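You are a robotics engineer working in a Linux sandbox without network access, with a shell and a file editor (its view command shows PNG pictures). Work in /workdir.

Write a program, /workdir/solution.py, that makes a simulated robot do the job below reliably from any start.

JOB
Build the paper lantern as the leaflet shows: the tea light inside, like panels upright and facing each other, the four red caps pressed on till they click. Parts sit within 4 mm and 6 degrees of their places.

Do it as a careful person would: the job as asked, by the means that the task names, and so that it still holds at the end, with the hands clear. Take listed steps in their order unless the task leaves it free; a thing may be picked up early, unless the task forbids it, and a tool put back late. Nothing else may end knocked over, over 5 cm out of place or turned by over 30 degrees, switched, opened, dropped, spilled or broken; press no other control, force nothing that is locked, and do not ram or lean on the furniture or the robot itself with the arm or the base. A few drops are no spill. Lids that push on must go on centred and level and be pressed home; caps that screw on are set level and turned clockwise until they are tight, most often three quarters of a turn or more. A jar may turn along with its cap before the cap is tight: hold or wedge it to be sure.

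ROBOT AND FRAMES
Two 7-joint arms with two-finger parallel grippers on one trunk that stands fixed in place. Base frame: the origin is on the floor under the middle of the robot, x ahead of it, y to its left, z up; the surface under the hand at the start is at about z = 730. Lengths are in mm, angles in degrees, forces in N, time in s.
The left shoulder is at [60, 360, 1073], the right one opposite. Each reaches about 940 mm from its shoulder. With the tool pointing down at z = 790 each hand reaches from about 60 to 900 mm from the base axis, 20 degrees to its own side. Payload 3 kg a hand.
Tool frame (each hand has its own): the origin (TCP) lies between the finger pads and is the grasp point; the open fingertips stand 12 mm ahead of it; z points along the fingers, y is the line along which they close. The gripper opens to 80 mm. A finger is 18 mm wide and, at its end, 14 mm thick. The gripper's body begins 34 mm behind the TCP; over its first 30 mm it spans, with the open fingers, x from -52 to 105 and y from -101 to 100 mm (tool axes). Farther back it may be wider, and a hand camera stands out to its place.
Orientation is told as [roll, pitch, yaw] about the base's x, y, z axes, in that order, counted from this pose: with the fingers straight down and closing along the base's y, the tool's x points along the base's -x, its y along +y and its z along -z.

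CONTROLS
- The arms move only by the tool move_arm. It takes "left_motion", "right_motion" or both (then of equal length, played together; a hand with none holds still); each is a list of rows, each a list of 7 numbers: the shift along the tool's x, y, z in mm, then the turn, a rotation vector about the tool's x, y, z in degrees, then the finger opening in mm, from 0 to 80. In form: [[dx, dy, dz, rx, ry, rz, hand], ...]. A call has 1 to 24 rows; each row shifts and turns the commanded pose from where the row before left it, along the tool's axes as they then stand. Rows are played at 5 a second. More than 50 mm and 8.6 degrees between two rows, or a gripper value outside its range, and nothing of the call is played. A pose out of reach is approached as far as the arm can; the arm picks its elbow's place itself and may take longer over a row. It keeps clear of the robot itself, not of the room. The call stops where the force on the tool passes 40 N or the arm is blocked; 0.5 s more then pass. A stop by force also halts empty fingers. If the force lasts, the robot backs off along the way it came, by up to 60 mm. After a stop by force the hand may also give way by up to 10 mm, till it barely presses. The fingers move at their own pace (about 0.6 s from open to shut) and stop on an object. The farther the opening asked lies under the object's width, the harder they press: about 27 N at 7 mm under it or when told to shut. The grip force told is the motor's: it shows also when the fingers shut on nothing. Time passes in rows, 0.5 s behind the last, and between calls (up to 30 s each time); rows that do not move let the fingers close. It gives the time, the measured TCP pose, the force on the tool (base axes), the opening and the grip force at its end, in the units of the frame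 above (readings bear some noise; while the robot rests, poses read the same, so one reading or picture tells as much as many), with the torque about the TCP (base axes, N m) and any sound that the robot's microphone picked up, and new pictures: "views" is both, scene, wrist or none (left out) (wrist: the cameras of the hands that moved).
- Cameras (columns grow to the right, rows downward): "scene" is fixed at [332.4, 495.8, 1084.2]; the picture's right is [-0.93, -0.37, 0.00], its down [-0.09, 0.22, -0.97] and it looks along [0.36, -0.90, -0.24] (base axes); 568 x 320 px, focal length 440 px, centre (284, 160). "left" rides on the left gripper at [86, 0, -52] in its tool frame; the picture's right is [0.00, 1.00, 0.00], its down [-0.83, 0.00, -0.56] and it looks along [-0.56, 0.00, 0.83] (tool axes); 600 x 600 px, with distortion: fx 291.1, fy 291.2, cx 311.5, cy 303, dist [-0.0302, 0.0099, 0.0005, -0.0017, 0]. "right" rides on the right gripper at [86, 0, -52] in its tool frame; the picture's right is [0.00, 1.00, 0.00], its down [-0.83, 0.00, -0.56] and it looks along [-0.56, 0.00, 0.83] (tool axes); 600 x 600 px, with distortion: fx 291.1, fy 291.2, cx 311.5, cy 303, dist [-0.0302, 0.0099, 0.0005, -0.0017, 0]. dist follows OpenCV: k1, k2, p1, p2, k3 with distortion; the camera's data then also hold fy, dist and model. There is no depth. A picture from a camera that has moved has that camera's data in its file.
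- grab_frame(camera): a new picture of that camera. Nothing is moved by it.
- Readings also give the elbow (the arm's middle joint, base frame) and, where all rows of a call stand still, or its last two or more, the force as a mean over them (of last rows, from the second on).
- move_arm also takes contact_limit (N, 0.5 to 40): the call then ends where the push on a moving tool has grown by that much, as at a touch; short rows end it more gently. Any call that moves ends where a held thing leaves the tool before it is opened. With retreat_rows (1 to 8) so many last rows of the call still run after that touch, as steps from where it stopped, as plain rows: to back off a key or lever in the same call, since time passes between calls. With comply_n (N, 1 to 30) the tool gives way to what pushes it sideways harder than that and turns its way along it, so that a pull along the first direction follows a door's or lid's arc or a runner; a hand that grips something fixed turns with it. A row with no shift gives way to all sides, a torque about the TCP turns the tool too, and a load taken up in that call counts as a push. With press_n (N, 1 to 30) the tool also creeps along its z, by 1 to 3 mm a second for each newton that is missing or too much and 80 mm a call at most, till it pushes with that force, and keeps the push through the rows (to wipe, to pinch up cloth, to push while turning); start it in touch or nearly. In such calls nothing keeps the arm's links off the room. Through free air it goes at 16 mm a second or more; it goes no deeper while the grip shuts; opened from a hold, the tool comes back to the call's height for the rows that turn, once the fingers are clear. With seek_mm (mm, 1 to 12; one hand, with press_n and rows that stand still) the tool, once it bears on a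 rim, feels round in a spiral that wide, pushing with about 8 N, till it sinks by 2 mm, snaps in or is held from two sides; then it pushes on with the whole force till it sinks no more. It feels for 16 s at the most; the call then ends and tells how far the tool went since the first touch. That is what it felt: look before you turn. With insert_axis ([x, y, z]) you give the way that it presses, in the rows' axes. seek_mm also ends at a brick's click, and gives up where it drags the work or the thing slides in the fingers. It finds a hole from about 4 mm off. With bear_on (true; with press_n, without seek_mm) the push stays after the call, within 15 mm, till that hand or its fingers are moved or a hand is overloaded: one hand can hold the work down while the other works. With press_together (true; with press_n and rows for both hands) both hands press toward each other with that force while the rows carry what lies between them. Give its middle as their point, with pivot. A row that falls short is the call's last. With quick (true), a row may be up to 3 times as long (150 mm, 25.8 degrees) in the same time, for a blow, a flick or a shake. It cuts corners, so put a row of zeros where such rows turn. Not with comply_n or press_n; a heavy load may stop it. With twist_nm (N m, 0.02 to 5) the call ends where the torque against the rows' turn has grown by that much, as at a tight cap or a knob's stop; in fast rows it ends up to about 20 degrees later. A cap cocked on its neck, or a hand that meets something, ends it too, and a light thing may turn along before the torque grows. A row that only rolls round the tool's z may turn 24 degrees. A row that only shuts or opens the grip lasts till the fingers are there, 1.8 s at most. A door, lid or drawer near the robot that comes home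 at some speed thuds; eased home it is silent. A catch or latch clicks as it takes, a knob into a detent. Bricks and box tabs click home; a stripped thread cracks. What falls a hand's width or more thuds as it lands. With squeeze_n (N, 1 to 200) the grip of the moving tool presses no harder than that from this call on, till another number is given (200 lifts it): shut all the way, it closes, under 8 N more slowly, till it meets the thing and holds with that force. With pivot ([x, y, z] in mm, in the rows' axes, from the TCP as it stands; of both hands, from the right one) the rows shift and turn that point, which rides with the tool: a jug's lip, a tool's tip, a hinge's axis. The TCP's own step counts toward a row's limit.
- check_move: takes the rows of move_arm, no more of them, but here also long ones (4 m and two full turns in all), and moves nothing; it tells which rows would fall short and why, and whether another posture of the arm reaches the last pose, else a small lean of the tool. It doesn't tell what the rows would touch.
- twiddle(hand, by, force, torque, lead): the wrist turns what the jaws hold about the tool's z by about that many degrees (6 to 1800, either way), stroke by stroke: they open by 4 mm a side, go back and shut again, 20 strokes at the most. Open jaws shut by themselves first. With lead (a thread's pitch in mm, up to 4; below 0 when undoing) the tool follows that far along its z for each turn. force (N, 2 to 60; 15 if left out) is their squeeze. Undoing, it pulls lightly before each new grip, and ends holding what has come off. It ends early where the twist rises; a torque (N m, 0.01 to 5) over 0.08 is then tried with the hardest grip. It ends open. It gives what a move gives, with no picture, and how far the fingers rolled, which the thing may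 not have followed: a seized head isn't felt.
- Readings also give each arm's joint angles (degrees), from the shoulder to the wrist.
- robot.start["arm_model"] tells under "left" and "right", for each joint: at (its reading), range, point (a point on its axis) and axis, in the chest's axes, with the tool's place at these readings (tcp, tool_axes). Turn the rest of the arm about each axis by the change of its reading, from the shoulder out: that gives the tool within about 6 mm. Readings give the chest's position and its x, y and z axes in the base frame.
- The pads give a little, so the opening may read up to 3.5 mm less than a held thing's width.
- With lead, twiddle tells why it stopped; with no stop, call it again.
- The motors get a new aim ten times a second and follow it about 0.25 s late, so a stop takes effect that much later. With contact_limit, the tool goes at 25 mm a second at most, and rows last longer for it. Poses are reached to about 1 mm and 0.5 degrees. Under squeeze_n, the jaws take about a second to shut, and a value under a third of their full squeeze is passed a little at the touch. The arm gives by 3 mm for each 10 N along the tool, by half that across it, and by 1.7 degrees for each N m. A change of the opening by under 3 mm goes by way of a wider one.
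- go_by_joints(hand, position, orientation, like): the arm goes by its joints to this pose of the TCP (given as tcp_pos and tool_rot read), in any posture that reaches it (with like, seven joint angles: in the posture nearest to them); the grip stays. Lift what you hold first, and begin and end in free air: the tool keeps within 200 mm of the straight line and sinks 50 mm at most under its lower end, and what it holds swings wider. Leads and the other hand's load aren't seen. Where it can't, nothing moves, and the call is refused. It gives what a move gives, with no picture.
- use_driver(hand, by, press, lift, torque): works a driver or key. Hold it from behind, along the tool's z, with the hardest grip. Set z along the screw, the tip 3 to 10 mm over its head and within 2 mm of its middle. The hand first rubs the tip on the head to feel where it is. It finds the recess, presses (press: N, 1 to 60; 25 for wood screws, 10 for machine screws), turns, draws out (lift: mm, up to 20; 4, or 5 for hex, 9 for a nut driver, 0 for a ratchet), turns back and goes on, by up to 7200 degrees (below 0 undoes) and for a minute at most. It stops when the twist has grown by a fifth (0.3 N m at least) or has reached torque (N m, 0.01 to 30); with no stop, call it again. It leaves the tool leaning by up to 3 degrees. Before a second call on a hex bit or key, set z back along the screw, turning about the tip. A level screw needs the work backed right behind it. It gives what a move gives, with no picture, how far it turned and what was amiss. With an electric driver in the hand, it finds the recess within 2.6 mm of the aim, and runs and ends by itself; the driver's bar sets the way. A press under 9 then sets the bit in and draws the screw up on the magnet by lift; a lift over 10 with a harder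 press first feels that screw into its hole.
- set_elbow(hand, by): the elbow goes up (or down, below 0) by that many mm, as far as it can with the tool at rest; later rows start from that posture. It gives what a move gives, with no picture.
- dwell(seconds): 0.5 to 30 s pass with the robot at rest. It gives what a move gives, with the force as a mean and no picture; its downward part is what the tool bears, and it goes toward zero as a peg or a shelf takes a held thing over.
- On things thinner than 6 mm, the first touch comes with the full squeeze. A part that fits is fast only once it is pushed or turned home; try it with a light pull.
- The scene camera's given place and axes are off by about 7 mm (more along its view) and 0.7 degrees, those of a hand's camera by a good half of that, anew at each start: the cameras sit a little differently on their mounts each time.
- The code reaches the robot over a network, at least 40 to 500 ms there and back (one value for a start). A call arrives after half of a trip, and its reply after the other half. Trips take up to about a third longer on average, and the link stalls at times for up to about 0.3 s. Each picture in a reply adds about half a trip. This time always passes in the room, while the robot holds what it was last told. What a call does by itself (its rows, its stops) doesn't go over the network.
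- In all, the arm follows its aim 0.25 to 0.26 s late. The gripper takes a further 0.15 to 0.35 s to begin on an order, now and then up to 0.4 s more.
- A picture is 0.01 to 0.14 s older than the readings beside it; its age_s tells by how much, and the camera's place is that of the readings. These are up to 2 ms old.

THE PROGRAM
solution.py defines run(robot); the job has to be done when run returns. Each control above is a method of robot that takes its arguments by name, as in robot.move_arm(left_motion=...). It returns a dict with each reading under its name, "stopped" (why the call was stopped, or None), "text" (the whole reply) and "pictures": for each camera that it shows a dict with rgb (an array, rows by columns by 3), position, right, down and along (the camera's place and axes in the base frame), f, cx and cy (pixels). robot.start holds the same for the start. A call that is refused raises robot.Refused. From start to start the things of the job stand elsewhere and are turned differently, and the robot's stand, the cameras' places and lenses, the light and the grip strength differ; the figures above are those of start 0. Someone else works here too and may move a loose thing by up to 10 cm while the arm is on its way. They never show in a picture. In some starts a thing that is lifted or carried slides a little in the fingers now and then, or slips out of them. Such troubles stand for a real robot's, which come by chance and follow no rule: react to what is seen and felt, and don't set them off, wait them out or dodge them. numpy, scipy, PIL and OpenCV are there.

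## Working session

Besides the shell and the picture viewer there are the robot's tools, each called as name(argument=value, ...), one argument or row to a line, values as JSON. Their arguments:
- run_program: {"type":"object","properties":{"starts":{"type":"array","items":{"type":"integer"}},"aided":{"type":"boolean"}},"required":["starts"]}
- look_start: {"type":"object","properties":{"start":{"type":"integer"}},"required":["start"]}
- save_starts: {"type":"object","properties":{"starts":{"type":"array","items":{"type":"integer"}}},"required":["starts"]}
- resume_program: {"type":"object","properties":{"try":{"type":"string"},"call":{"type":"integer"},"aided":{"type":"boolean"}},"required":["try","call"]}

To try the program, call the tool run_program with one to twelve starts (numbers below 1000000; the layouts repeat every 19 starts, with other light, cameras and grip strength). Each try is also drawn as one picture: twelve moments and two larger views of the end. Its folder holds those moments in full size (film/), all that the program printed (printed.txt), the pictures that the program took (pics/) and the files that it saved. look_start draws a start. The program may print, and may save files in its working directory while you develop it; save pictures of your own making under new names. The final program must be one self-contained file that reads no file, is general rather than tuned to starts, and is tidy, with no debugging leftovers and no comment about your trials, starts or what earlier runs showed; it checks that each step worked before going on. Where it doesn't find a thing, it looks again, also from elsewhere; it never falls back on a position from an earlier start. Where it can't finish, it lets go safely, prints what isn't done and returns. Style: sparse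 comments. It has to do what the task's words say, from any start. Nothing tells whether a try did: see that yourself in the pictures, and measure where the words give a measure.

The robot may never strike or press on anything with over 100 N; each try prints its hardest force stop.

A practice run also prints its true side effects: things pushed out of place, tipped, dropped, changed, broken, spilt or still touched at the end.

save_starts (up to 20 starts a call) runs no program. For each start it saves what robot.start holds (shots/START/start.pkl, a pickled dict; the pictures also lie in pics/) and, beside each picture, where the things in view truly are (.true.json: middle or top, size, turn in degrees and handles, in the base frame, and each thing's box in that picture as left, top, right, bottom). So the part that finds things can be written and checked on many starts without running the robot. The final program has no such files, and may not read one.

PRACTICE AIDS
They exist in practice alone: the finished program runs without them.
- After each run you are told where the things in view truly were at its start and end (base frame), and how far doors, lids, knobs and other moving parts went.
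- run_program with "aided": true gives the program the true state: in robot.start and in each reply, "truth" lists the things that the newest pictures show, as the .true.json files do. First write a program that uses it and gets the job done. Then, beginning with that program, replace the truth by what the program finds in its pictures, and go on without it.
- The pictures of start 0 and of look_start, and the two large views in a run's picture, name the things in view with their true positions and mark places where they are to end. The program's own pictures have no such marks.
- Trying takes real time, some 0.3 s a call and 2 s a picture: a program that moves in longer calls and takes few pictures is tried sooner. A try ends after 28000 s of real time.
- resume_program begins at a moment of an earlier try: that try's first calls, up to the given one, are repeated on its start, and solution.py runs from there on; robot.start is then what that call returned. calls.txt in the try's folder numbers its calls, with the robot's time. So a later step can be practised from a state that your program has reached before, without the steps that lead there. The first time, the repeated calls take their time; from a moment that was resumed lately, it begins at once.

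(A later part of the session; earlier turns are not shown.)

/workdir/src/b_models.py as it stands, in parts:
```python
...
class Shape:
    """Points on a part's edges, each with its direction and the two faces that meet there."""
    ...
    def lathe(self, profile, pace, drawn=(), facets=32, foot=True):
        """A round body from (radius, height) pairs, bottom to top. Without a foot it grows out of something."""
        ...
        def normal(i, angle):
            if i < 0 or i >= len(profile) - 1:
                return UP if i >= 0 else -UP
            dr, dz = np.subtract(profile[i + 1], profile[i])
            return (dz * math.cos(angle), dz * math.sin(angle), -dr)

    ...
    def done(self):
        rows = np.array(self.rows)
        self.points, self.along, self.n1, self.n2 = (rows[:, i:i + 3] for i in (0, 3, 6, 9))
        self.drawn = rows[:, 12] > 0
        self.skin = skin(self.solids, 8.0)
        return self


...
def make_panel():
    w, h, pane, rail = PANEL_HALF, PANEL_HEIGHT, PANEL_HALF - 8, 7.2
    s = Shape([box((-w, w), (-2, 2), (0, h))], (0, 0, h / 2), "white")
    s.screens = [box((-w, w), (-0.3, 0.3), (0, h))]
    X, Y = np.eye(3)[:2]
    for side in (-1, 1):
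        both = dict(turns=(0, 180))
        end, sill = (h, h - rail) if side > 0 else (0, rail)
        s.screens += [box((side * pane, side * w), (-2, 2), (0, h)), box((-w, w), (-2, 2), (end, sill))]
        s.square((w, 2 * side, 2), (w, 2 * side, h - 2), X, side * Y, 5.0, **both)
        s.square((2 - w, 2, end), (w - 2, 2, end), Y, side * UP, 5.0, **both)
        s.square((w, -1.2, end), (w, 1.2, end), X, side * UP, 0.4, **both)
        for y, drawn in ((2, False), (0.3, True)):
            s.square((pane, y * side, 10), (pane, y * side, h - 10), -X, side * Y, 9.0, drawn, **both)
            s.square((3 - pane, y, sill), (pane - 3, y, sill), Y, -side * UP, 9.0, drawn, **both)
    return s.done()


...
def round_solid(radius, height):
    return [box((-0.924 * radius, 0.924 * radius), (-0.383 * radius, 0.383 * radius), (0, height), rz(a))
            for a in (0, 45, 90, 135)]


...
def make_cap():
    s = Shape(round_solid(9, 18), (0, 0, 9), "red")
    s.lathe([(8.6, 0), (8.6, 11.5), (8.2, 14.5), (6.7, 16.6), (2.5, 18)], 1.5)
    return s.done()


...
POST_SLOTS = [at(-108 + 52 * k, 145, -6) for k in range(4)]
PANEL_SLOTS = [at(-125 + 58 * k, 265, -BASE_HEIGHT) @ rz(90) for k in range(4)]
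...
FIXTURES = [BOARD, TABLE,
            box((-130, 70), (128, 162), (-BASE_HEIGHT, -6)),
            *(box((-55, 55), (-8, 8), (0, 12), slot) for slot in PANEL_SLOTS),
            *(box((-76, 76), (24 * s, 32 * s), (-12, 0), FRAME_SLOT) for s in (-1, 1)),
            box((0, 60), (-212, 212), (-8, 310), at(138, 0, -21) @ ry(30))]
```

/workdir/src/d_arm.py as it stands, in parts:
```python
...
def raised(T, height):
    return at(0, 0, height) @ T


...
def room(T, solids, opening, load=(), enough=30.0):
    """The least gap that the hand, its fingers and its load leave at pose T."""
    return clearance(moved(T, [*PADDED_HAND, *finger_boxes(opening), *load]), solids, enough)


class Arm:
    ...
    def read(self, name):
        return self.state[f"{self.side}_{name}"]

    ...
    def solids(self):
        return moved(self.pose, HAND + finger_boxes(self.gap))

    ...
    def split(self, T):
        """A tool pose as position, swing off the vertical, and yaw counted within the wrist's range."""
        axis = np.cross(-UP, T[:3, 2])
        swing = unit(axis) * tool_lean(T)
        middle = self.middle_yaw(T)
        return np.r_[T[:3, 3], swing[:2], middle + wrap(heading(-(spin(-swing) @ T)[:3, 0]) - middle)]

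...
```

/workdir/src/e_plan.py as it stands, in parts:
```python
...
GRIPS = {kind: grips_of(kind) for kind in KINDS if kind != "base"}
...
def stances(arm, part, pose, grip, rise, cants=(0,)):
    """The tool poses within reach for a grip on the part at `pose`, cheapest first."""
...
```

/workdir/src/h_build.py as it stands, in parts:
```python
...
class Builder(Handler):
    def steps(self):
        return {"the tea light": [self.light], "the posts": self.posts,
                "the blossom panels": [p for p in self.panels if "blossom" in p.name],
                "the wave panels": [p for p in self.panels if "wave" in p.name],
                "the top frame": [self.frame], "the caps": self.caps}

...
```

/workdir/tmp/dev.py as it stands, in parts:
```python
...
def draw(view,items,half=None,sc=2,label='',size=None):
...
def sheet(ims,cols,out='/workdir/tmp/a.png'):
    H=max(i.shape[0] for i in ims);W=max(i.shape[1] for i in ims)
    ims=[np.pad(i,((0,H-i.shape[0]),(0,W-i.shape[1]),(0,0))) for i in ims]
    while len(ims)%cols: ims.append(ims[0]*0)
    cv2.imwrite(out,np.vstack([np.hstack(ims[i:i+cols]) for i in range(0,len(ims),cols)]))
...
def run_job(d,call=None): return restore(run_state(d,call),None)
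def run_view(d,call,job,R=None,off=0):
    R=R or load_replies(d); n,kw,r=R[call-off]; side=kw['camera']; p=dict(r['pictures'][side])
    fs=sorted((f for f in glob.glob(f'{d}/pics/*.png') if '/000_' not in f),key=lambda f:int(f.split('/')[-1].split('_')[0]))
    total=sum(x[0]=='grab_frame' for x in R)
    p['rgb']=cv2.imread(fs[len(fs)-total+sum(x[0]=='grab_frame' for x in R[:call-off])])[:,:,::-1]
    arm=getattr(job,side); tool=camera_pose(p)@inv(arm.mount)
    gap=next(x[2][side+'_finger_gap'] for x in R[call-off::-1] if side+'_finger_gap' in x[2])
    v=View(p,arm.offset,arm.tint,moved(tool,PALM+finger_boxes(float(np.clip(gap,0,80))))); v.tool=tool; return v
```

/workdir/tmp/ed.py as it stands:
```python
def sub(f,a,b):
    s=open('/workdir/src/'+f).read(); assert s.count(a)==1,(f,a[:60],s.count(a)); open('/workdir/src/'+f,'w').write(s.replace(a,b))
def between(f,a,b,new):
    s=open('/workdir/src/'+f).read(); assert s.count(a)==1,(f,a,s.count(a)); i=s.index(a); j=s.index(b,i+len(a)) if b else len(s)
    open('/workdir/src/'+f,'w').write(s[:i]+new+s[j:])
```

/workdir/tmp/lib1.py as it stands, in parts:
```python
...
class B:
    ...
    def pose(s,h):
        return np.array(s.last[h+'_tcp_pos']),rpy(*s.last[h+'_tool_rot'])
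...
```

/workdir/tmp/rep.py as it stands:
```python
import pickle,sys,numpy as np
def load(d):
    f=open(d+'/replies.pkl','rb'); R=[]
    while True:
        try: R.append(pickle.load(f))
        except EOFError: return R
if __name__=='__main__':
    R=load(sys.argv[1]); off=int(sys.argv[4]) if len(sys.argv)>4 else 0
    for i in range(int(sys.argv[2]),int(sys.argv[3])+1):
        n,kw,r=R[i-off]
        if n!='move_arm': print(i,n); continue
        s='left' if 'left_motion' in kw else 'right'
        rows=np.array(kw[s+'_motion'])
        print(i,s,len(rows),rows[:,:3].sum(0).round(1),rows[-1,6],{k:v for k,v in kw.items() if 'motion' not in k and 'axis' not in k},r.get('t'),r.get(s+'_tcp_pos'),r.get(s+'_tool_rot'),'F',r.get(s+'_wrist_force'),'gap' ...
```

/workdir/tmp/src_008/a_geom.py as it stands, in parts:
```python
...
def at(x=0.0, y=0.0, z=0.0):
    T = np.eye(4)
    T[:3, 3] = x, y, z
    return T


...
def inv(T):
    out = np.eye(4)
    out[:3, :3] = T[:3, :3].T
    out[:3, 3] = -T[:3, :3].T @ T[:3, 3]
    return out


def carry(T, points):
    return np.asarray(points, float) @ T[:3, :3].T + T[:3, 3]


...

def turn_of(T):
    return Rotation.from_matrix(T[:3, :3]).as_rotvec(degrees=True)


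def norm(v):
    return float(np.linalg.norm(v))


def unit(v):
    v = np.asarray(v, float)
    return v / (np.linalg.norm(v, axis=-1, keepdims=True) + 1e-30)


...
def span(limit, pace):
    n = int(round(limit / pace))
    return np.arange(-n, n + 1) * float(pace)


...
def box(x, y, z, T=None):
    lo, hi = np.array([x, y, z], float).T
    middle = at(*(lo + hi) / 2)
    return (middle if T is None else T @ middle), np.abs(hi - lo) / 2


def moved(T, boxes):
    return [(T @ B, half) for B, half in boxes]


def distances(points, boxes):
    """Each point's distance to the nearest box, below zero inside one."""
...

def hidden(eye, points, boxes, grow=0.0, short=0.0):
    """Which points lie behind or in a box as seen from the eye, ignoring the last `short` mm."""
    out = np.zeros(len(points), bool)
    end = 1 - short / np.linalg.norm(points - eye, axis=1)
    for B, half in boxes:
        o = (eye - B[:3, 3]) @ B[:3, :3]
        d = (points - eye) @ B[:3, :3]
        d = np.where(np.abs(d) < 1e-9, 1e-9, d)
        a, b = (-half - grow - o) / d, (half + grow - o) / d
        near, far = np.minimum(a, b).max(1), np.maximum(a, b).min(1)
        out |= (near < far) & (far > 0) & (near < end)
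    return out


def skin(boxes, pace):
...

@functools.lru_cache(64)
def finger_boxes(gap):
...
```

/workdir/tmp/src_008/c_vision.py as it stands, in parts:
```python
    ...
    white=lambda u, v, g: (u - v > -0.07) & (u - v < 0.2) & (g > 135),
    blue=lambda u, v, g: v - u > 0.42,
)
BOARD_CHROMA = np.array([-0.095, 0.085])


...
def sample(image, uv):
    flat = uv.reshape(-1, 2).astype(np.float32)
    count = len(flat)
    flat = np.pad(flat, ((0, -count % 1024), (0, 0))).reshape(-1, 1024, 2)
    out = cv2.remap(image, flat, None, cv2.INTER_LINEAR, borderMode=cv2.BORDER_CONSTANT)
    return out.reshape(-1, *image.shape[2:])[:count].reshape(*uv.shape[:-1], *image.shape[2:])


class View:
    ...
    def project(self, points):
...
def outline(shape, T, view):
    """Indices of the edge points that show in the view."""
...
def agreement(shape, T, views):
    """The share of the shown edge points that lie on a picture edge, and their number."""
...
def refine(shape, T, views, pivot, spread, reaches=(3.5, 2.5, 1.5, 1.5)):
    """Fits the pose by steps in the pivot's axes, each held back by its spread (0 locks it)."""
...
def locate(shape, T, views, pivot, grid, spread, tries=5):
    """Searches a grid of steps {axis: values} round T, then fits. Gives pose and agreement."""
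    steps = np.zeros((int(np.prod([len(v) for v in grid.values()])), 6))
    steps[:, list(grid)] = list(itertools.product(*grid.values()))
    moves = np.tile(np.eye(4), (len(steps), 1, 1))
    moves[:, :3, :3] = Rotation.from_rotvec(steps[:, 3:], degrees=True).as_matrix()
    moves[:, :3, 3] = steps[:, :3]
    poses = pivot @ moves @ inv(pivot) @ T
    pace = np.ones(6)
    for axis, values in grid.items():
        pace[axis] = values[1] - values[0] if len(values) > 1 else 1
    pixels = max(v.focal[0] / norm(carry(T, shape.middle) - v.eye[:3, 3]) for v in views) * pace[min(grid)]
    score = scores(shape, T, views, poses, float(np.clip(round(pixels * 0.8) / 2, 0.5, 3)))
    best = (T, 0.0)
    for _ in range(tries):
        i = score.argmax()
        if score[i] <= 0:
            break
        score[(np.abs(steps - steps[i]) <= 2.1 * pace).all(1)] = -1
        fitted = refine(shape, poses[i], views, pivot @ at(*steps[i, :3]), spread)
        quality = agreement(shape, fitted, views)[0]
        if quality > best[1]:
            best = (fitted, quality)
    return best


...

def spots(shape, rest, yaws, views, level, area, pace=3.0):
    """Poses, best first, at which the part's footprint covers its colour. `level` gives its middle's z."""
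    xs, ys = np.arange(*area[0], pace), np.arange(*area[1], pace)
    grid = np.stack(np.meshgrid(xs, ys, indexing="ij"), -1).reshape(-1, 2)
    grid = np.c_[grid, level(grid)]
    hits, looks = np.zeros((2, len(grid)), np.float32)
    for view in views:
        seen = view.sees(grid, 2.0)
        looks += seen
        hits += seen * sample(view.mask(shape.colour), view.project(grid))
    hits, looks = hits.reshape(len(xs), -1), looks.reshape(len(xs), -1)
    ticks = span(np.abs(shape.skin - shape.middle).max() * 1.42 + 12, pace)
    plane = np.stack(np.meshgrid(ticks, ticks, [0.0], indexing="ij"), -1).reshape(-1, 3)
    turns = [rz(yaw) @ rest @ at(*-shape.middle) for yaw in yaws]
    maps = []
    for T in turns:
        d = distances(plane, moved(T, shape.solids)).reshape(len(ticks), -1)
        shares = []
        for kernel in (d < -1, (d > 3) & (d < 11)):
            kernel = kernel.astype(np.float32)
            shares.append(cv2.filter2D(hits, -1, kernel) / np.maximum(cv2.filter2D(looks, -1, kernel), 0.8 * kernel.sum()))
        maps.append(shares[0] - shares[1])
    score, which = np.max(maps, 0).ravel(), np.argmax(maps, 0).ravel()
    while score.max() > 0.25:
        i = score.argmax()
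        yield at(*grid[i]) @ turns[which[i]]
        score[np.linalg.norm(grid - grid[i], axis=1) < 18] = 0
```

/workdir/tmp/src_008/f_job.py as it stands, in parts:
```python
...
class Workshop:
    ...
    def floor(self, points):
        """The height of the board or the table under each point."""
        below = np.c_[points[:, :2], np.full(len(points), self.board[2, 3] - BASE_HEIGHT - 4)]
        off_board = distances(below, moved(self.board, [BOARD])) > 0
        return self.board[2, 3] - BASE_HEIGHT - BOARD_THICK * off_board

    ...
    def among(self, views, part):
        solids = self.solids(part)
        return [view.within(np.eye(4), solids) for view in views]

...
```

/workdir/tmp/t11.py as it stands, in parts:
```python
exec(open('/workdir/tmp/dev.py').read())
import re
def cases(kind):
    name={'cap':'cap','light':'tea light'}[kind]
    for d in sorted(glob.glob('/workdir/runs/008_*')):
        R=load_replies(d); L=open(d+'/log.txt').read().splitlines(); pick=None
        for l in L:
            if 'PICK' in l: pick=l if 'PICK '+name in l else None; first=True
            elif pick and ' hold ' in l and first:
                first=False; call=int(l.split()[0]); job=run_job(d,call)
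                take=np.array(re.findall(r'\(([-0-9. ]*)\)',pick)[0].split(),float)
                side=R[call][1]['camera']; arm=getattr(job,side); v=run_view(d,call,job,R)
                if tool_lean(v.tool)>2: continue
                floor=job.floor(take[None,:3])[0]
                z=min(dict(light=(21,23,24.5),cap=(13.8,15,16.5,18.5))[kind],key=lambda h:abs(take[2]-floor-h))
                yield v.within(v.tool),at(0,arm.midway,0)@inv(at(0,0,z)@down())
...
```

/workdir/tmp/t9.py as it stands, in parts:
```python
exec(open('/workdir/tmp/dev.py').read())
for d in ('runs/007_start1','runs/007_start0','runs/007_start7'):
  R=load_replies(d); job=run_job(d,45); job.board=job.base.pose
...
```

View /workdir/tmp/a.png

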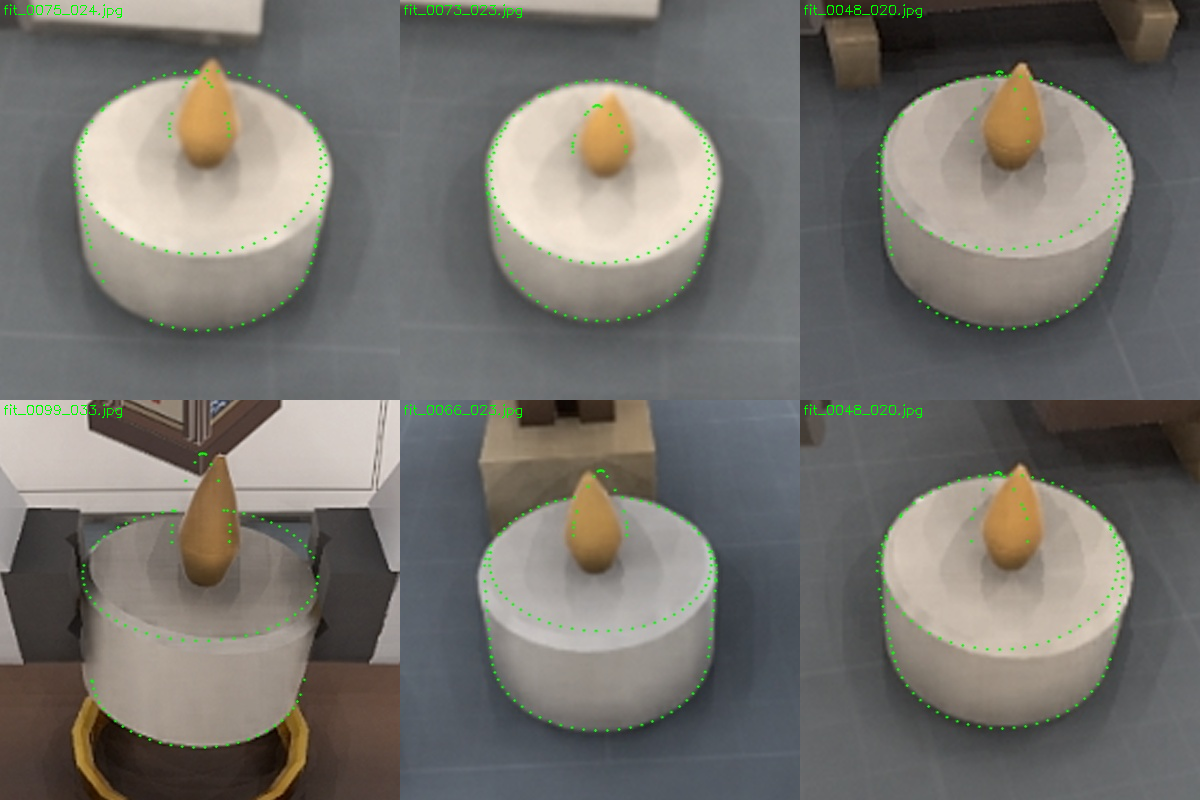

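```bash
cd /workdir && cat > tmp/t12.py <<'E'
exec(open('/workdir/tmp/dev.py').read())
import re
def cases(name):
    for d in sorted(glob.glob('/workdir/runs/00[89]_*')):
        R=load_replies(d); L=open(d+'/log.txt').read().splitlines(); pick=None; got=[]
        for l in L:
            if 'PICK' in l: pick=l if 'PICK '+name in l else None; got=[]
            elif pick and ' refit '+name in l: got.append(int(l.split()[0]))
            elif pick and ' gripped' in l and len(got)==2:
                job=run_job(d,got[0]); take=np.array(re.findall(r'\(([-0-9. ]*)\)',pick)[0].split(),float)
                part=min((p for p in job.parts if p.name==name),key=lambda p:norm(p.middle-take[:3]))
                T=part.pose.copy(); T[:3,:3]=np.eye(3); T[2,3]=job.floor(T[None,:3,3])[0]
                yield job.among([run_view(d,c,job,R) for c in got],part),T
                break
def light(p,drawn=()):
    s = Shape(round_solid(19, 19.5), (0, 0, 10), "white"); s.screens = round_solid(18.4, 19)+[box((-2,2),(-2,2),(19,30))]
    s.lathe([(p[0], 0), (p[0], p[1]), (p[2], p[3])], 2.0, drawn=drawn)
    s.lathe([(p[4], 22), (p[5], 25), (p[6], 29), (p[7], 33), (0.5, p[8])], 2.5, facets=12, foot=False); return s.done()
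def cap(p):
    s = Shape(round_solid(9, 18), (0, 0, 9), "red"); s.lathe([(p[0], 0), (p[0], 11.5), (p[1], 14.5), (p[2], 16.6), (p[3], p[4])], 1.5); return s.done()
for name,make,p in (('tea light',light,[19.2,18.2,18.3,19.5,4.1,4.35,3.45,1.8,35.2]),('cap',cap,[8.6,8.2,6.7,2.5,18])):
    C=list(cases(name)); p=np.array(p); s=make(p)
    C=[(v,locate(s,T,v,T,{0:span(3,.5),1:span(3,.5)},(2,2,.3,0,0,0))[0]) for v,T in C]
    def f(s):
        Q=[agreement(s,refine(s,T,v,T,(2,2,.3,0,0,0),(1.5,)),v)[0] for v,T in C]; return round(np.mean(Q),3),round(min(Q),3)
    best=f(s); print(name,len(C),best)
    for st in (0.5,0.25,0.25):
        for i in range(len(p)):
            for sg in (1,-1):
                q=p.copy(); q[i]+=sg*st; r=f(make(q))
                if r[0]>best[0]+.001: p,best=q,r; break
        print(p,best)
    if name!='cap': print(f(light(p,(1,))),f(light(p,(2,))))
E
time python3 tmp/t12.py; grep -n "" runs/009_start22/log.txt | grep -i "pick\|cannot\|check:" | cut -c1-170 | head -40
```

```text
tea light 23 (np.float64(0.764), np.float64(0.131))
[19.2  18.2  17.8  19.5   4.1   4.35  3.45  1.8  35.7 ] (np.float64(0.789), np.float64(0.132))
[19.2  17.95 17.8  19.5   4.35  4.35  3.2   1.8  35.7 ] (np.float64(0.802), np.float64(0.139))
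[19.2  17.95 17.8  19.5   4.35  4.35  3.2   1.8  35.7 ] (np.float64(0.802), np.float64(0.139))
(np.float64(0.778), np.float64(0.127)) (np.float64(0.681), np.float64(0.105))
cap 22 (np.float64(0.785), np.float64(0.708))
[ 9.1  8.2  6.7  2.5 18.5] (np.float64(0.825), np.float64(0.649))
[ 8.85  8.2   6.95  2.75 18.5 ] (np.float64(0.834), np.float64(0.744))
[ 8.85  8.2   6.95  2.75 18.5 ] (np.float64(0.834), np.float64(0.744))
23:43 56s PICK cap right 12.28 (855.4 -293.7 753.0 0.5 -9.8 0.7) 30.40 (608.8 -299.1 752.9 -0.0 -10.0 -0.1)
33:63 110s PICK tea light right 27.55 (593.0 -40.5 761.4 3.8 -23.0 -1.1) 51 (753.9 -179.3 786.9 6.4 -24.2 14.9)
37:70 123s PICK tea light right 27.52 (593.1 -40.5 761.5 3.5 -23.0 -0.9) 51 (753.9 -179.3 786.9 6.4 -24.2 14.9)
41:77 136s PICK tea light right 27.50 (593.3 -40.1 761.6 3.3 -22.9 -0.7) 51 (753.9 -179.3 786.9 6.4 -24.2 14.9)
51:104 172s PICK post right 15.68 (802.1 -34.3 854.5 -0.0 -10.0 179.8) 33 (701.9 -231.2 859.9 0.0 10.0 -0.1)
62:132 219s PICK post right 1.07 (750.1 -34.3 854.4 -0.0 -0.0 -0.3) 33 (805.9 -231.3 859.9 -0.0 -0.0 -0.1)
73:160 256s PICK post right 2.94 (698.1 -34.2 854.3 0.0 -0.1 -0.1) 33 (702.0 -127.2 859.9 0.0 -0.0 89.9)
84:185 292s PICK post right 3.44 (646.3 -34.1 854.2 0.0 0.1 0.0) 33 (806.0 -127.3 859.9 -0.0 -0.0 -0.1)
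95:207 327s PICK blossom panel right 4.20 (632.3 86.0 839.0 0.0 1.7 89.6) 17 (701.8 -178.9 864.9 0.0 -0.0 89.8)
105:244 383s PICK blossom panel left 14.48 (748.6 86.1 838.9 -0.1 1.9 -90.4) 17 (629.2 85.9 838.9 -0.0 0.0 -90.1)
115:281 433s PICK blossom panel right 4.94 (624.8 84.2 839.0 0.1 -2.6 89.9) 17 (806.2 -179.0 864.9 0.0 -0.0 90.0)
125:313 484s PICK wave panel right 2.75 (690.6 86.0 838.8 0.1 2.0 89.3) 17 (753.9 -231.1 864.9 0.0 -0.0 0.1)
135:353 544s PICK wave panel left 41.03 (806.9 86.1 838.7 -15.0 2.1 -90.3) 17 (629.2 85.9 838.9 -15.0 0.0 -90.1)
145:391 600s PICK wave panel right 2.18 (628.8 82.8 839.0 0.0 -0.2 90.2) 17 (754.1 -126.8 864.9 -0.0 -0.0 -0.1)
155:429 656s PICK top frame right 2.82 (670.7 -439.7 753.7 0.1 -0.0 -90.1) 39 (753.9 -232.0 877.9 -0.0 -0.0 -0.1)
166:451 688s PICK cap right 4.53 (760.1 -316.5 752.7 -0.2 -1.2 74.4) 30.40 (701.6 -231.2 896.9 0.0 -0.0 15.0)
178:478 723s PICK cap right 2.82 (569.3 4.5 752.4 0.9 -1.8 30.1) 30.40 (702.0 -126.7 896.9 0.0 -0.0 15.0)
190:502 757s PICK cap right 0.38 (608.8 -299.6 753.2 0.1 0.0 -0.1) 30.40 (806.2 -231.1 895.7 0.0 -0.0 15.0)
201:531 791s TROUBLE the cap cannot be gripped where it is
202:531 791s TROUBLE the cap cannot be gripped where it is
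203:531 791s TROUBLE the cap cannot be gripped where it is
204:531 791s TROUBLE the cap cannot be gripped where it is
205:531 791s TROUBLE the cap cannot be gripped where it is
206:531 791s TROUBLE the cap cannot be gripped where it is
207:531 791s TROUBLE the cap cannot be gripped where it is
208:531 791s TROUBLE the cap cannot be gripped where it is
209:531 791s TROUBLE the cap cannot be gripped where it is
real	0m35.729s
user	0m34.967s
sys	0m0.563s
```

```bash
cd /workdir && python3 - <<'E'
exec(open('/workdir/tmp/ed.py').read())
between('b_models.py','    s.screens = round_solid(18.4','    return s.done()','''    s.screens = round_solid(18.4, 19) + [box((-2, 2), (-2, 2), (19, 30))]
    s.lathe([(19.1, 0), (19.1, 18), (17.8, 19.5)], 2.0)
    s.lathe([(4.3, 22), (4.35, 25), (3.3, 29), (1.8, 33), (0.5, 35.6)], 2.5, facets=12, foot=False)
''')
sub('b_models.py','[(8.6, 0), (8.6, 11.5), (8.2, 14.5), (6.7, 16.6), (2.5, 18)]','[(8.8, 0), (8.8, 11.5), (8.2, 14.5), (6.9, 16.6), (2.7, 18.4)]')
E
grep "PICK" runs/007_start3/log.txt | head -8 | cut -c1-140
cat > tmp/t13.py <<'E'
exec(open('/workdir/tmp/dev.py').read())
d='/workdir/runs/009_start22'
for f in sorted(glob.glob(d+'/check_*.pkl'))[:18]:
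    job=run_job(d,int(f[-8:-4])); cap=min(job.caps,key=lambda c:norm(c.middle-(827,-81,748)))
    sol=job.solids(cap); out=[]
    for arm in (job.right,job.left):
        best=(-99,)
        for cost,g in GRIPS['cap']:
            for s in stances(arm,cap,cap.pose,g,25,(0,-5,5,-10,10,-15,15,-20,20)):
                r=room(s.tool,sol,23.4,enough=7)
                if r>best[0]:
                    r=min([r+1]+[room(raised(s.tool,h),sol,23.4,enough=7) for h in (7,20,40,65,95,130)])
                    if r>best[0]: best=(round(r,1),arm.split(s.tool)[2:].round(0).tolist())
        out.append(best)
    print(f[-8:-4],[p.name[0] for p in job.parts if p.seat],out,job.right.shoulder)
E
time python3 tmp/t13.py
```

```text
43 71s PICK cap right 9.44 (854.8 -294.8 753.1 -2.2 -7.2 -15.1) 30.40 (608.6 -300.4 752.4 -0.0 -5.0 -0.1)
66 136s PICK tea light right 23.06 (592.2 -40.3 760.2 0.1 -20.9 -1.7) 51 (753.8 -180.6 785.6 -0.0 -20.0 -0.1)
85 174s PICK post right 15.38 (802.2 -35.3 857.0 -0.1 -10.1 179.8) 33 (701.7 -232.6 862.6 0.0 10.0 -0.1)
116 234s PICK cap right 40.32 (826.3 -81.9 757.3 3.7 -11.4 105.0) 23.40 (608.8 -140.4 757.1 0.0 -0.0 14.9)
126 255s PICK post right 1.07 (750.2 -35.2 856.9 -0.1 -0.0 -0.1) 33 (805.7 -232.7 862.6 -0.0 -0.0 -0.1)
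148 299s PICK cap right 73.40 (848.7 -34.3 759.0 26.1 -25.4 213.1) 30.40 (608.9 -120.4 757.1 -0.1 -35.0 179.9)
171 344s PICK post right 1.44 (698.2 -35.0 856.9 -0.1 -0.0 -0.2) 33 (701.9 -128.6 862.6 -0.0 -0.0 -0.1)
195 385s PICK post right 3.15 (646.4 -35.1 856.8 0.0 0.3 -0.2) 33 (805.9 -128.7 862.6 -0.0 -0.0 -0.1)
0042 [] [(-4.3, [754.0, 18.0, -9.0, 75.0]), (-99,)] [  60.  -360.1 1073.1]
0062 [] [(-4.3, [754.0, 18.0, -9.0, 75.0]), (-99,)] [  60.  -360.1 1073.1]
0066 [] [(-4.3, [754.0, 18.0, -9.0, 75.0]), (-99,)] [  60.  -360.1 1073.1]
0073 [] [(-4.3, [754.0, 18.0, -9.0, 75.0]), (-99,)] [  60.  -360.1 1073.1]
0103 ['t'] [(-4.3, [754.0, 18.0, -9.0, 75.0]), (-99,)] [  60.  -360.1 1073.1]
0131 ['p', 't'] [(1.6, [756.0, 10.0, -10.0, 90.0]), (-99,)] [  60.  -360.1 1073.1]
0159 ['p', 'p', 't'] [(1.6, [756.0, 3.0, -15.0, 30.0]), (-99,)] [  60.  -360.1 1073.1]
0184 ['p', 'p', 'p', 't'] [(1.6, [756.0, 3.0, -15.0, 210.0]), (-99,)] [  60.  -360.1 1073.1]
0206 ['p', 'p', 'p', 'p', 't'] [(-6.5, [756.0, -21.0, -28.0, 137.0]), (-99,)] [  60.  -360.1 1073.1]
0241 ['p', 'p', 'p', 'p', 'b', 't'] [(-6.5, [756.0, -21.0, -28.0, 137.0]), (-99,)] [  60.  -360.1 1073.1]
0278 ['p', 'p', 'p', 'p', 'b', 't'] [(-6.5, [756.0, -21.0, -28.0, 137.0]), (-99,)] [  60.  -360.1 1073.1]
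0312 ['p', 'p', 'p', 'p', 'b', 'b', 't'] [(-6.5, [756.0, -21.0, -28.0, 137.0]), (-99,)] [  60.  -360.1 1073.1]
0350 ['p', 'p', 'p', 'p', 'b', 'w', 'b', 't'] [(-6.5, [756.0, -21.0, -28.0, 137.0]), (-99,)] [  60.  -360.1 1073.1]
0387 ['p', 'p', 'p', 'p', 'b', 'w', 'b', 't'] [(-6.5, [756.0, -24.0, -32.0, 137.0]), (-99,)] [  60.  -360.1 1073.1]
0428 ['p', 'p', 'p', 'p', 'b', 'w', 'b', 'w', 't'] [(-11.1, [756.0, -22.0, -27.0, -69.0]), (-99,)] [  60.  -360.1 1073.1]
0450 ['p', 'p', 'p', 'p', 'b', 'w', 'b', 'w', 't', 't'] [(-11.1, [756.0, -22.0, -27.0, -69.0]), (-99,)] [  60.  -360.1 1073.1]
0477 ['p', 'p', 'p', 'p', 'b', 'w', 'b', 'w', 't', 't', 'c'] [(-11.1, [756.0, -22.0, -27.0, -69.0]), (-99,)] [  60.  -360.1 1073.1]
0501 ['p', 'p', 'p', 'p', 'b', 'w', 'b', 'w', 't', 't', 'c', 'c'] [(-11.1, [756.0, -22.0, -27.0, -69.0]), (-99,)] [  60.  -360.1 1073.1]
real	0m49.183s
user	0m48.962s
sys	0m0.063s
```

```bash
cd /workdir && python3 - <<'E'
exec(open('/workdir/tmp/ed.py').read())
between('a_geom.py','def hidden(','@functools','''def depths(eye, rays, boxes, grow=0.0):
    """How far each unit ray from the eye goes before it meets a box."""
    out = np.full(len(rays), 1e4)
    for B, half in boxes:
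        o = ((eye - B[:3, 3]) @ B[:3, :3])[:, None]
        d = B[:3, :3].T @ rays.T + 1e-12
        a, b = (-half[:, None] - grow - o) / d, (half[:, None] + grow - o) / d
        near, far = np.minimum(a, b).max(0), np.maximum(a, b).min(0)
        out = np.where((near < far) & (far > 0), np.minimum(out, near), out)
    return out


def hidden(eye, points, boxes, grow=0.0, short=0.0):
    """Which points lie behind or in a box as seen from the eye, ignoring the last `short` mm."""
    return depths(eye, unit(points - eye), boxes, grow) < np.linalg.norm(points - eye, axis=1) - short


def patches(boxes, pace):
    """The outside of the boxes in small pieces: their middles, and their normals scaled by their areas."""
    middles, areas = [], []
    for (B, half), axis, side in itertools.product(boxes, range(3), (-1, 1)):
        counts = np.ceil(2 * half / pace)
        ticks = [(np.arange(n) + 0.5) / n * 2 - 1 for n in counts]
        ticks[axis] = [side]
        points = carry(B, np.array(list(itertools.product(*ticks))) * half)
        points = points[distances(points + 0.05 * side * B[:3, axis], boxes) > 0]
        middles.append(points)
        areas.append(np.tile(side * B[:3, axis] * np.prod(np.delete(2 * half / counts, axis)), (len(points), 1)))
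    return np.vstack(middles), np.vstack(areas)


def corners(boxes):
    return np.vstack([carry(B, np.array(list(itertools.product((-1, 1), repeat=3))) * half) for B, half in boxes])


''')
sub('a_geom.py','''def turn_of(T):''','''def steps_of(x):
    T = np.tile(np.eye(4), (len(x), 1, 1))
    T[:, :3, :3], T[:, :3, 3] = Rotation.from_rotvec(x[:, 3:], degrees=True).as_matrix(), x[:, :3]
    return T


def turn_of(T):''')
sub('b_models.py','''        self.skin = skin(self.solids, 8.0)
''','''        self.corners = corners(self.solids)
        self.size = np.linalg.norm(self.corners - self.middle, axis=1).max()
        self.skin, self.areas = patches(self.solids, 3 + self.size / 6.5)
''')
sub('c_vision.py','''    moves = np.tile(np.eye(4), (len(steps), 1, 1))
    moves[:, :3, :3] = Rotation.from_rotvec(steps[:, 3:], degrees=True).as_matrix()
    moves[:, :3, 3] = steps[:, :3]
    poses = pivot @ moves @ inv(pivot) @ T
''','''    poses = pivot @ steps_of(steps) @ inv(pivot) @ T
''')
sub('c_vision.py','''    blue=lambda u, v, g: v - u > 0.42,
)
''','''    blue=lambda u, v, g: v - u > 0.42,
    paper=lambda u, v, g: (u > 0.55) | (v - u > 0.3) | ((u - v > -0.12) & (u - v < 0.2) & (g > 120)),
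)
''')
sub('b_models.py','(0, 0, h / 2), "white")','(0, 0, h / 2), "paper")')
between('c_vision.py','def spots(',None,'''class Silhouette:
    """Scores poses by how well the part would cover the patches of its colour that nothing known explains."""

    def __init__(self, shape, views, alike):
        self.shape, self.layers = shape, []
        for view in views:
            height, width = view.rgb.shape[:2]
            uv = np.stack(np.meshgrid(np.arange(1, width, 3), np.arange(1, height, 3)), -1)
            eye, rays = view.eye[:3, 3], view.rays(uv)
            known, twins = (cv2.resize(depths(eye, rays, *things).reshape(uv.shape[:2]).astype(np.float32),
                                       (width, height), interpolation=cv2.INTER_NEAREST)
                            for things in ((view.blocks, 0), (alike, 3)))
            mask = view.mask(shape.colour)
            gain = np.where(mask > 0, twins > known + 5, -0.6).astype(np.float32)
            self.layers.append((view, np.dstack([cv2.GaussianBlur(gain, (0, 0), 1.5), cv2.dilate(known, np.ones((3, 3)))])))

    def gains(self, points):
        for view, layer in self.layers:
            sight = points - view.eye[:3, 3]
            far = np.linalg.norm(sight, axis=-1)
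            gain, known = np.moveaxis(sample(layer, view.project(points)), -1, 0)
            yield gain * (far < known + 2) * (sight @ view.eye[:3, 2] > 15), sight / far[..., None]

    def score(self, poses):
        R = poses[:, :3, :3].transpose(0, 2, 1)
        points, areas = self.shape.skin @ R + poses[:, None, :3, 3], self.shape.areas @ R
        total = sum((gain * np.abs((areas * sight).sum(2))).sum(1) for gain, sight in self.gains(points))
        return 2 * total / np.linalg.norm(self.shape.areas, axis=1).sum() / len(self.layers)

    def peaks(self, points, count):
        """The points that most views show in the part's colour, well apart."""
        worth = sum(gain for gain, _ in self.gains(points))
        for _ in range(count):
            if worth.max() > 0.7:
                near = np.linalg.norm(points - points[worth.argmax()], axis=1) < 1.2 * self.shape.size + 8
                yield np.average(points[near], 0, np.maximum(worth[near], 0) ** 4)
                worth[near] = -1

    def climb(self, poses, freedom=(1, 1, 1, 1, 1, 1), rounds=45):
        """Improves the poses by ever smaller random steps, keeping the better ones. Best first."""
        chance = np.random.default_rng(0)
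        middle = at(*self.shape.middle)
        poses, score = poses @ middle, self.score(poses)
        for i, size in enumerate(np.geomspace(1, 0.08, rounds)):
            if i % 5 == 4:
                keep = np.argsort(-score)[:max(40, int(0.7 * len(poses)))]
                poses, score = poses[keep], score[keep]
            x = chance.normal(size=(len(poses), 6)) * (chance.random((len(poses), 6)) < 0.5) * freedom
            moves = steps_of(x * size * np.repeat((3 + 0.2 * self.shape.size, 25), 3))
            tried = moves @ poses
            tried[:, :3, 3] = poses[:, :3, 3] + moves[:, :3, 3]
            worth = self.score(tried @ inv(middle))
            poses[worth > score], score = tried[worth > score], np.maximum(score, worth)
        order = np.argsort(-score)
        return poses[order] @ inv(middle), score[order]
''')
E
grep -n "skin" src/*.py | cut -c1-170
cat > tmp/t14.py <<'E'
exec(open('/workdir/tmp/dev.py').read())
def grabs(R,a,b): return [i for i in range(a,b) if R[i][0]=='grab_frame']
CASES=[('009_start19',383,412,'wave panel',(662,-236,784)),('009_start26',196,226,'post',(772,-185,750)),('007_start1',313,345,'wave panel',(619,182,747)),('009_start23',285,318,'blossom panel',(579,-16,793))]
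ims=[]
for d,a,b,name,true in CASES:
    d='/workdir/runs/'+d; R=load_replies(d); job=run_job(d,a)
    if not hasattr(job,'board'): job.board=job.base.pose
    slots=[job.board@s for s in PANEL_SLOTS+POST_SLOTS]
    part=next(p for p in job.parts if p.name==name and not p.seat and (p.pose is None or p.lost or min(norm((p.pose-s)[:3,3]) for s in slots)>15))
    part.pose=None; sh=part.shape
    views=job.among([run_view(d,c,job,R) for c in grabs(R,a,b)][:7],part)
    t=time.time()
    alike=moved(job.board,FIXTURES[-1:])+[s for p in job.parts if p.pose is not None and (p.shape.colour==sh.colour or 'brown' not in (sh.colour,p.shape.colour)) for s in p.solids()]
    S=Silhouette(sh,views,alike); t1=time.time()
    pts=carry(job.board,np.mgrid[-380:200:7,-500:480:7,-30:130:9].reshape(3,-1).T)
    peaks=list(S.peaks(pts,3)); t2=time.time()
    print(d[-10:],len(views),len(sh.skin),true,[p.round(0) for p in peaks])
    for p in peaks:
        P=np.tile(np.eye(4),(400,1,1)); P[:,:3,:3]=Rotation.random(400,random_state=0).as_matrix(); P[:,:3,3]=p
        P,sc=S.climb(P@at(*-sh.middle))
        print('   ',sc[[0,5,20]],carry(P[0],sh.middle),P[0][:3,1],P[0][:3,2])
        if p is peaks[0]:
            best=P[0]
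    print(t1-t,t2-t1,time.time()-t2)
    vs=sorted(views,key=lambda v:-len(outline(sh,best,v)))[:2]
    for v in vs:
        ims.append(draw(v,[(sh,best)],size=300))
        v2=copy.copy(v); v2.rgb=np.repeat((S.layers[views.index(v)][1][...,:1]+.6)*150,3,2); ims.append(draw(v2,[(sh,best)],size=300))
sheet(ims,4)
E
python3 tmp/t14.py
```

```text
src/b_models.py:49:        self.skin, self.areas = patches(self.solids, 3 + self.size / 6.5)
src/c_vision.py:264:        points, areas = self.shape.skin @ R + poses[:, None, :3, 3], self.shape.areas @ R
src/e_plan.py:45:        return carry(self.pose, self.shape.skin)[:, 2].max()
src/f_job.py:72:        points = carry(part.pose, part.shape.skin[::1 + len(part.shape.skin) // 40])
src/g_hand.py:234:            depth = carry(part.pose, part.shape.skin)[:, 2].min() - self.floor(part.middle[None])[0]
09_start19 7 142 (662, -236, 784) [array([ 663., -232.,  780.]), array([928.,  16., 874.]), array([ 928., -616.,  872.])]
    [0.16 0.14 0.12] [ 659.8  -233.17  768.48] [-0.83  0.5   0.23] [ 0.18 -0.14  0.97]
    [0.36 0.33 0.31] [1026.11   14.37  846.21] [ 0.8   0.52 -0.29] [-0.32  0.79  0.53]
    [0.23 0.2  0.18] [1009.28 -610.29  829.47] [-0.99  0.16 -0.01] [-0.15 -0.86  0.48]
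0.310380220413208 0.17528986930847168 1.895512342453003
09_start26 7 86 (772, -185, 750) [array([ 764., -185.,  761.]), array([591., -51., 787.]), array([701., -52., 766.])]
    [0.54 0.49 0.47] [ 767.62 -185.16  750.85] [-0.12  0.99 -0.09] [ 0.99  0.11 -0.06]
    [0.08 0.07 0.05] [582.59 -47.24 754.75] [-0.19  0.81 -0.56] [-0.2  -0.59 -0.78]
    [0.05 0.04 0.03] [697.72 -51.99 744.89] [1.   0.02 0.03] [-0.03  0.47  0.88]
0.2660079002380371 0.14398837089538574 1.192352056503296
007_start1 7 142 (619, 182, 747) [array([615., 164., 764.]), array([877., 108., 877.]), array([ 880., -532.,  867.])]
    [0.18 0.16 0.15] [622.25 188.82 743.94] [-0.2  -0.23 -0.95] [-0.28  0.94 -0.17]
    [0.41 0.36 0.34] [981.17 123.01 839.75] [ 0.93  0.34 -0.14] [-0.14  0.68  0.72]
    [0.36 0.3  0.28] [ 991.1  -498.4   833.49] [ 0.95  0.23 -0.23] [-0.24  0.03 -0.97]
0.2803375720977783 0.13108253479003906 1.8983385562896729
09_start23 7 142 (579, -16, 793) [array([577., -16., 802.]), array([885.,  -8., 878.]), array([876.,  77., 856.])]
    [0.07 0.05 0.04] [575.34 -10.68 780.94] [-1.   -0.06  0.07] [0.07 0.03 1.  ]
    [0.45 0.4  0.35] [985.95  34.17 842.16] [ 0.83  0.3  -0.47] [-0.23 -0.58 -0.78]
    [0.47 0.38 0.32] [1009.94   68.92  831.77] [ 0.82  0.39 -0.43] [-0.3  -0.35 -0.89]
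0.27991271018981934 0.13762402534484863 1.874762773513794
```

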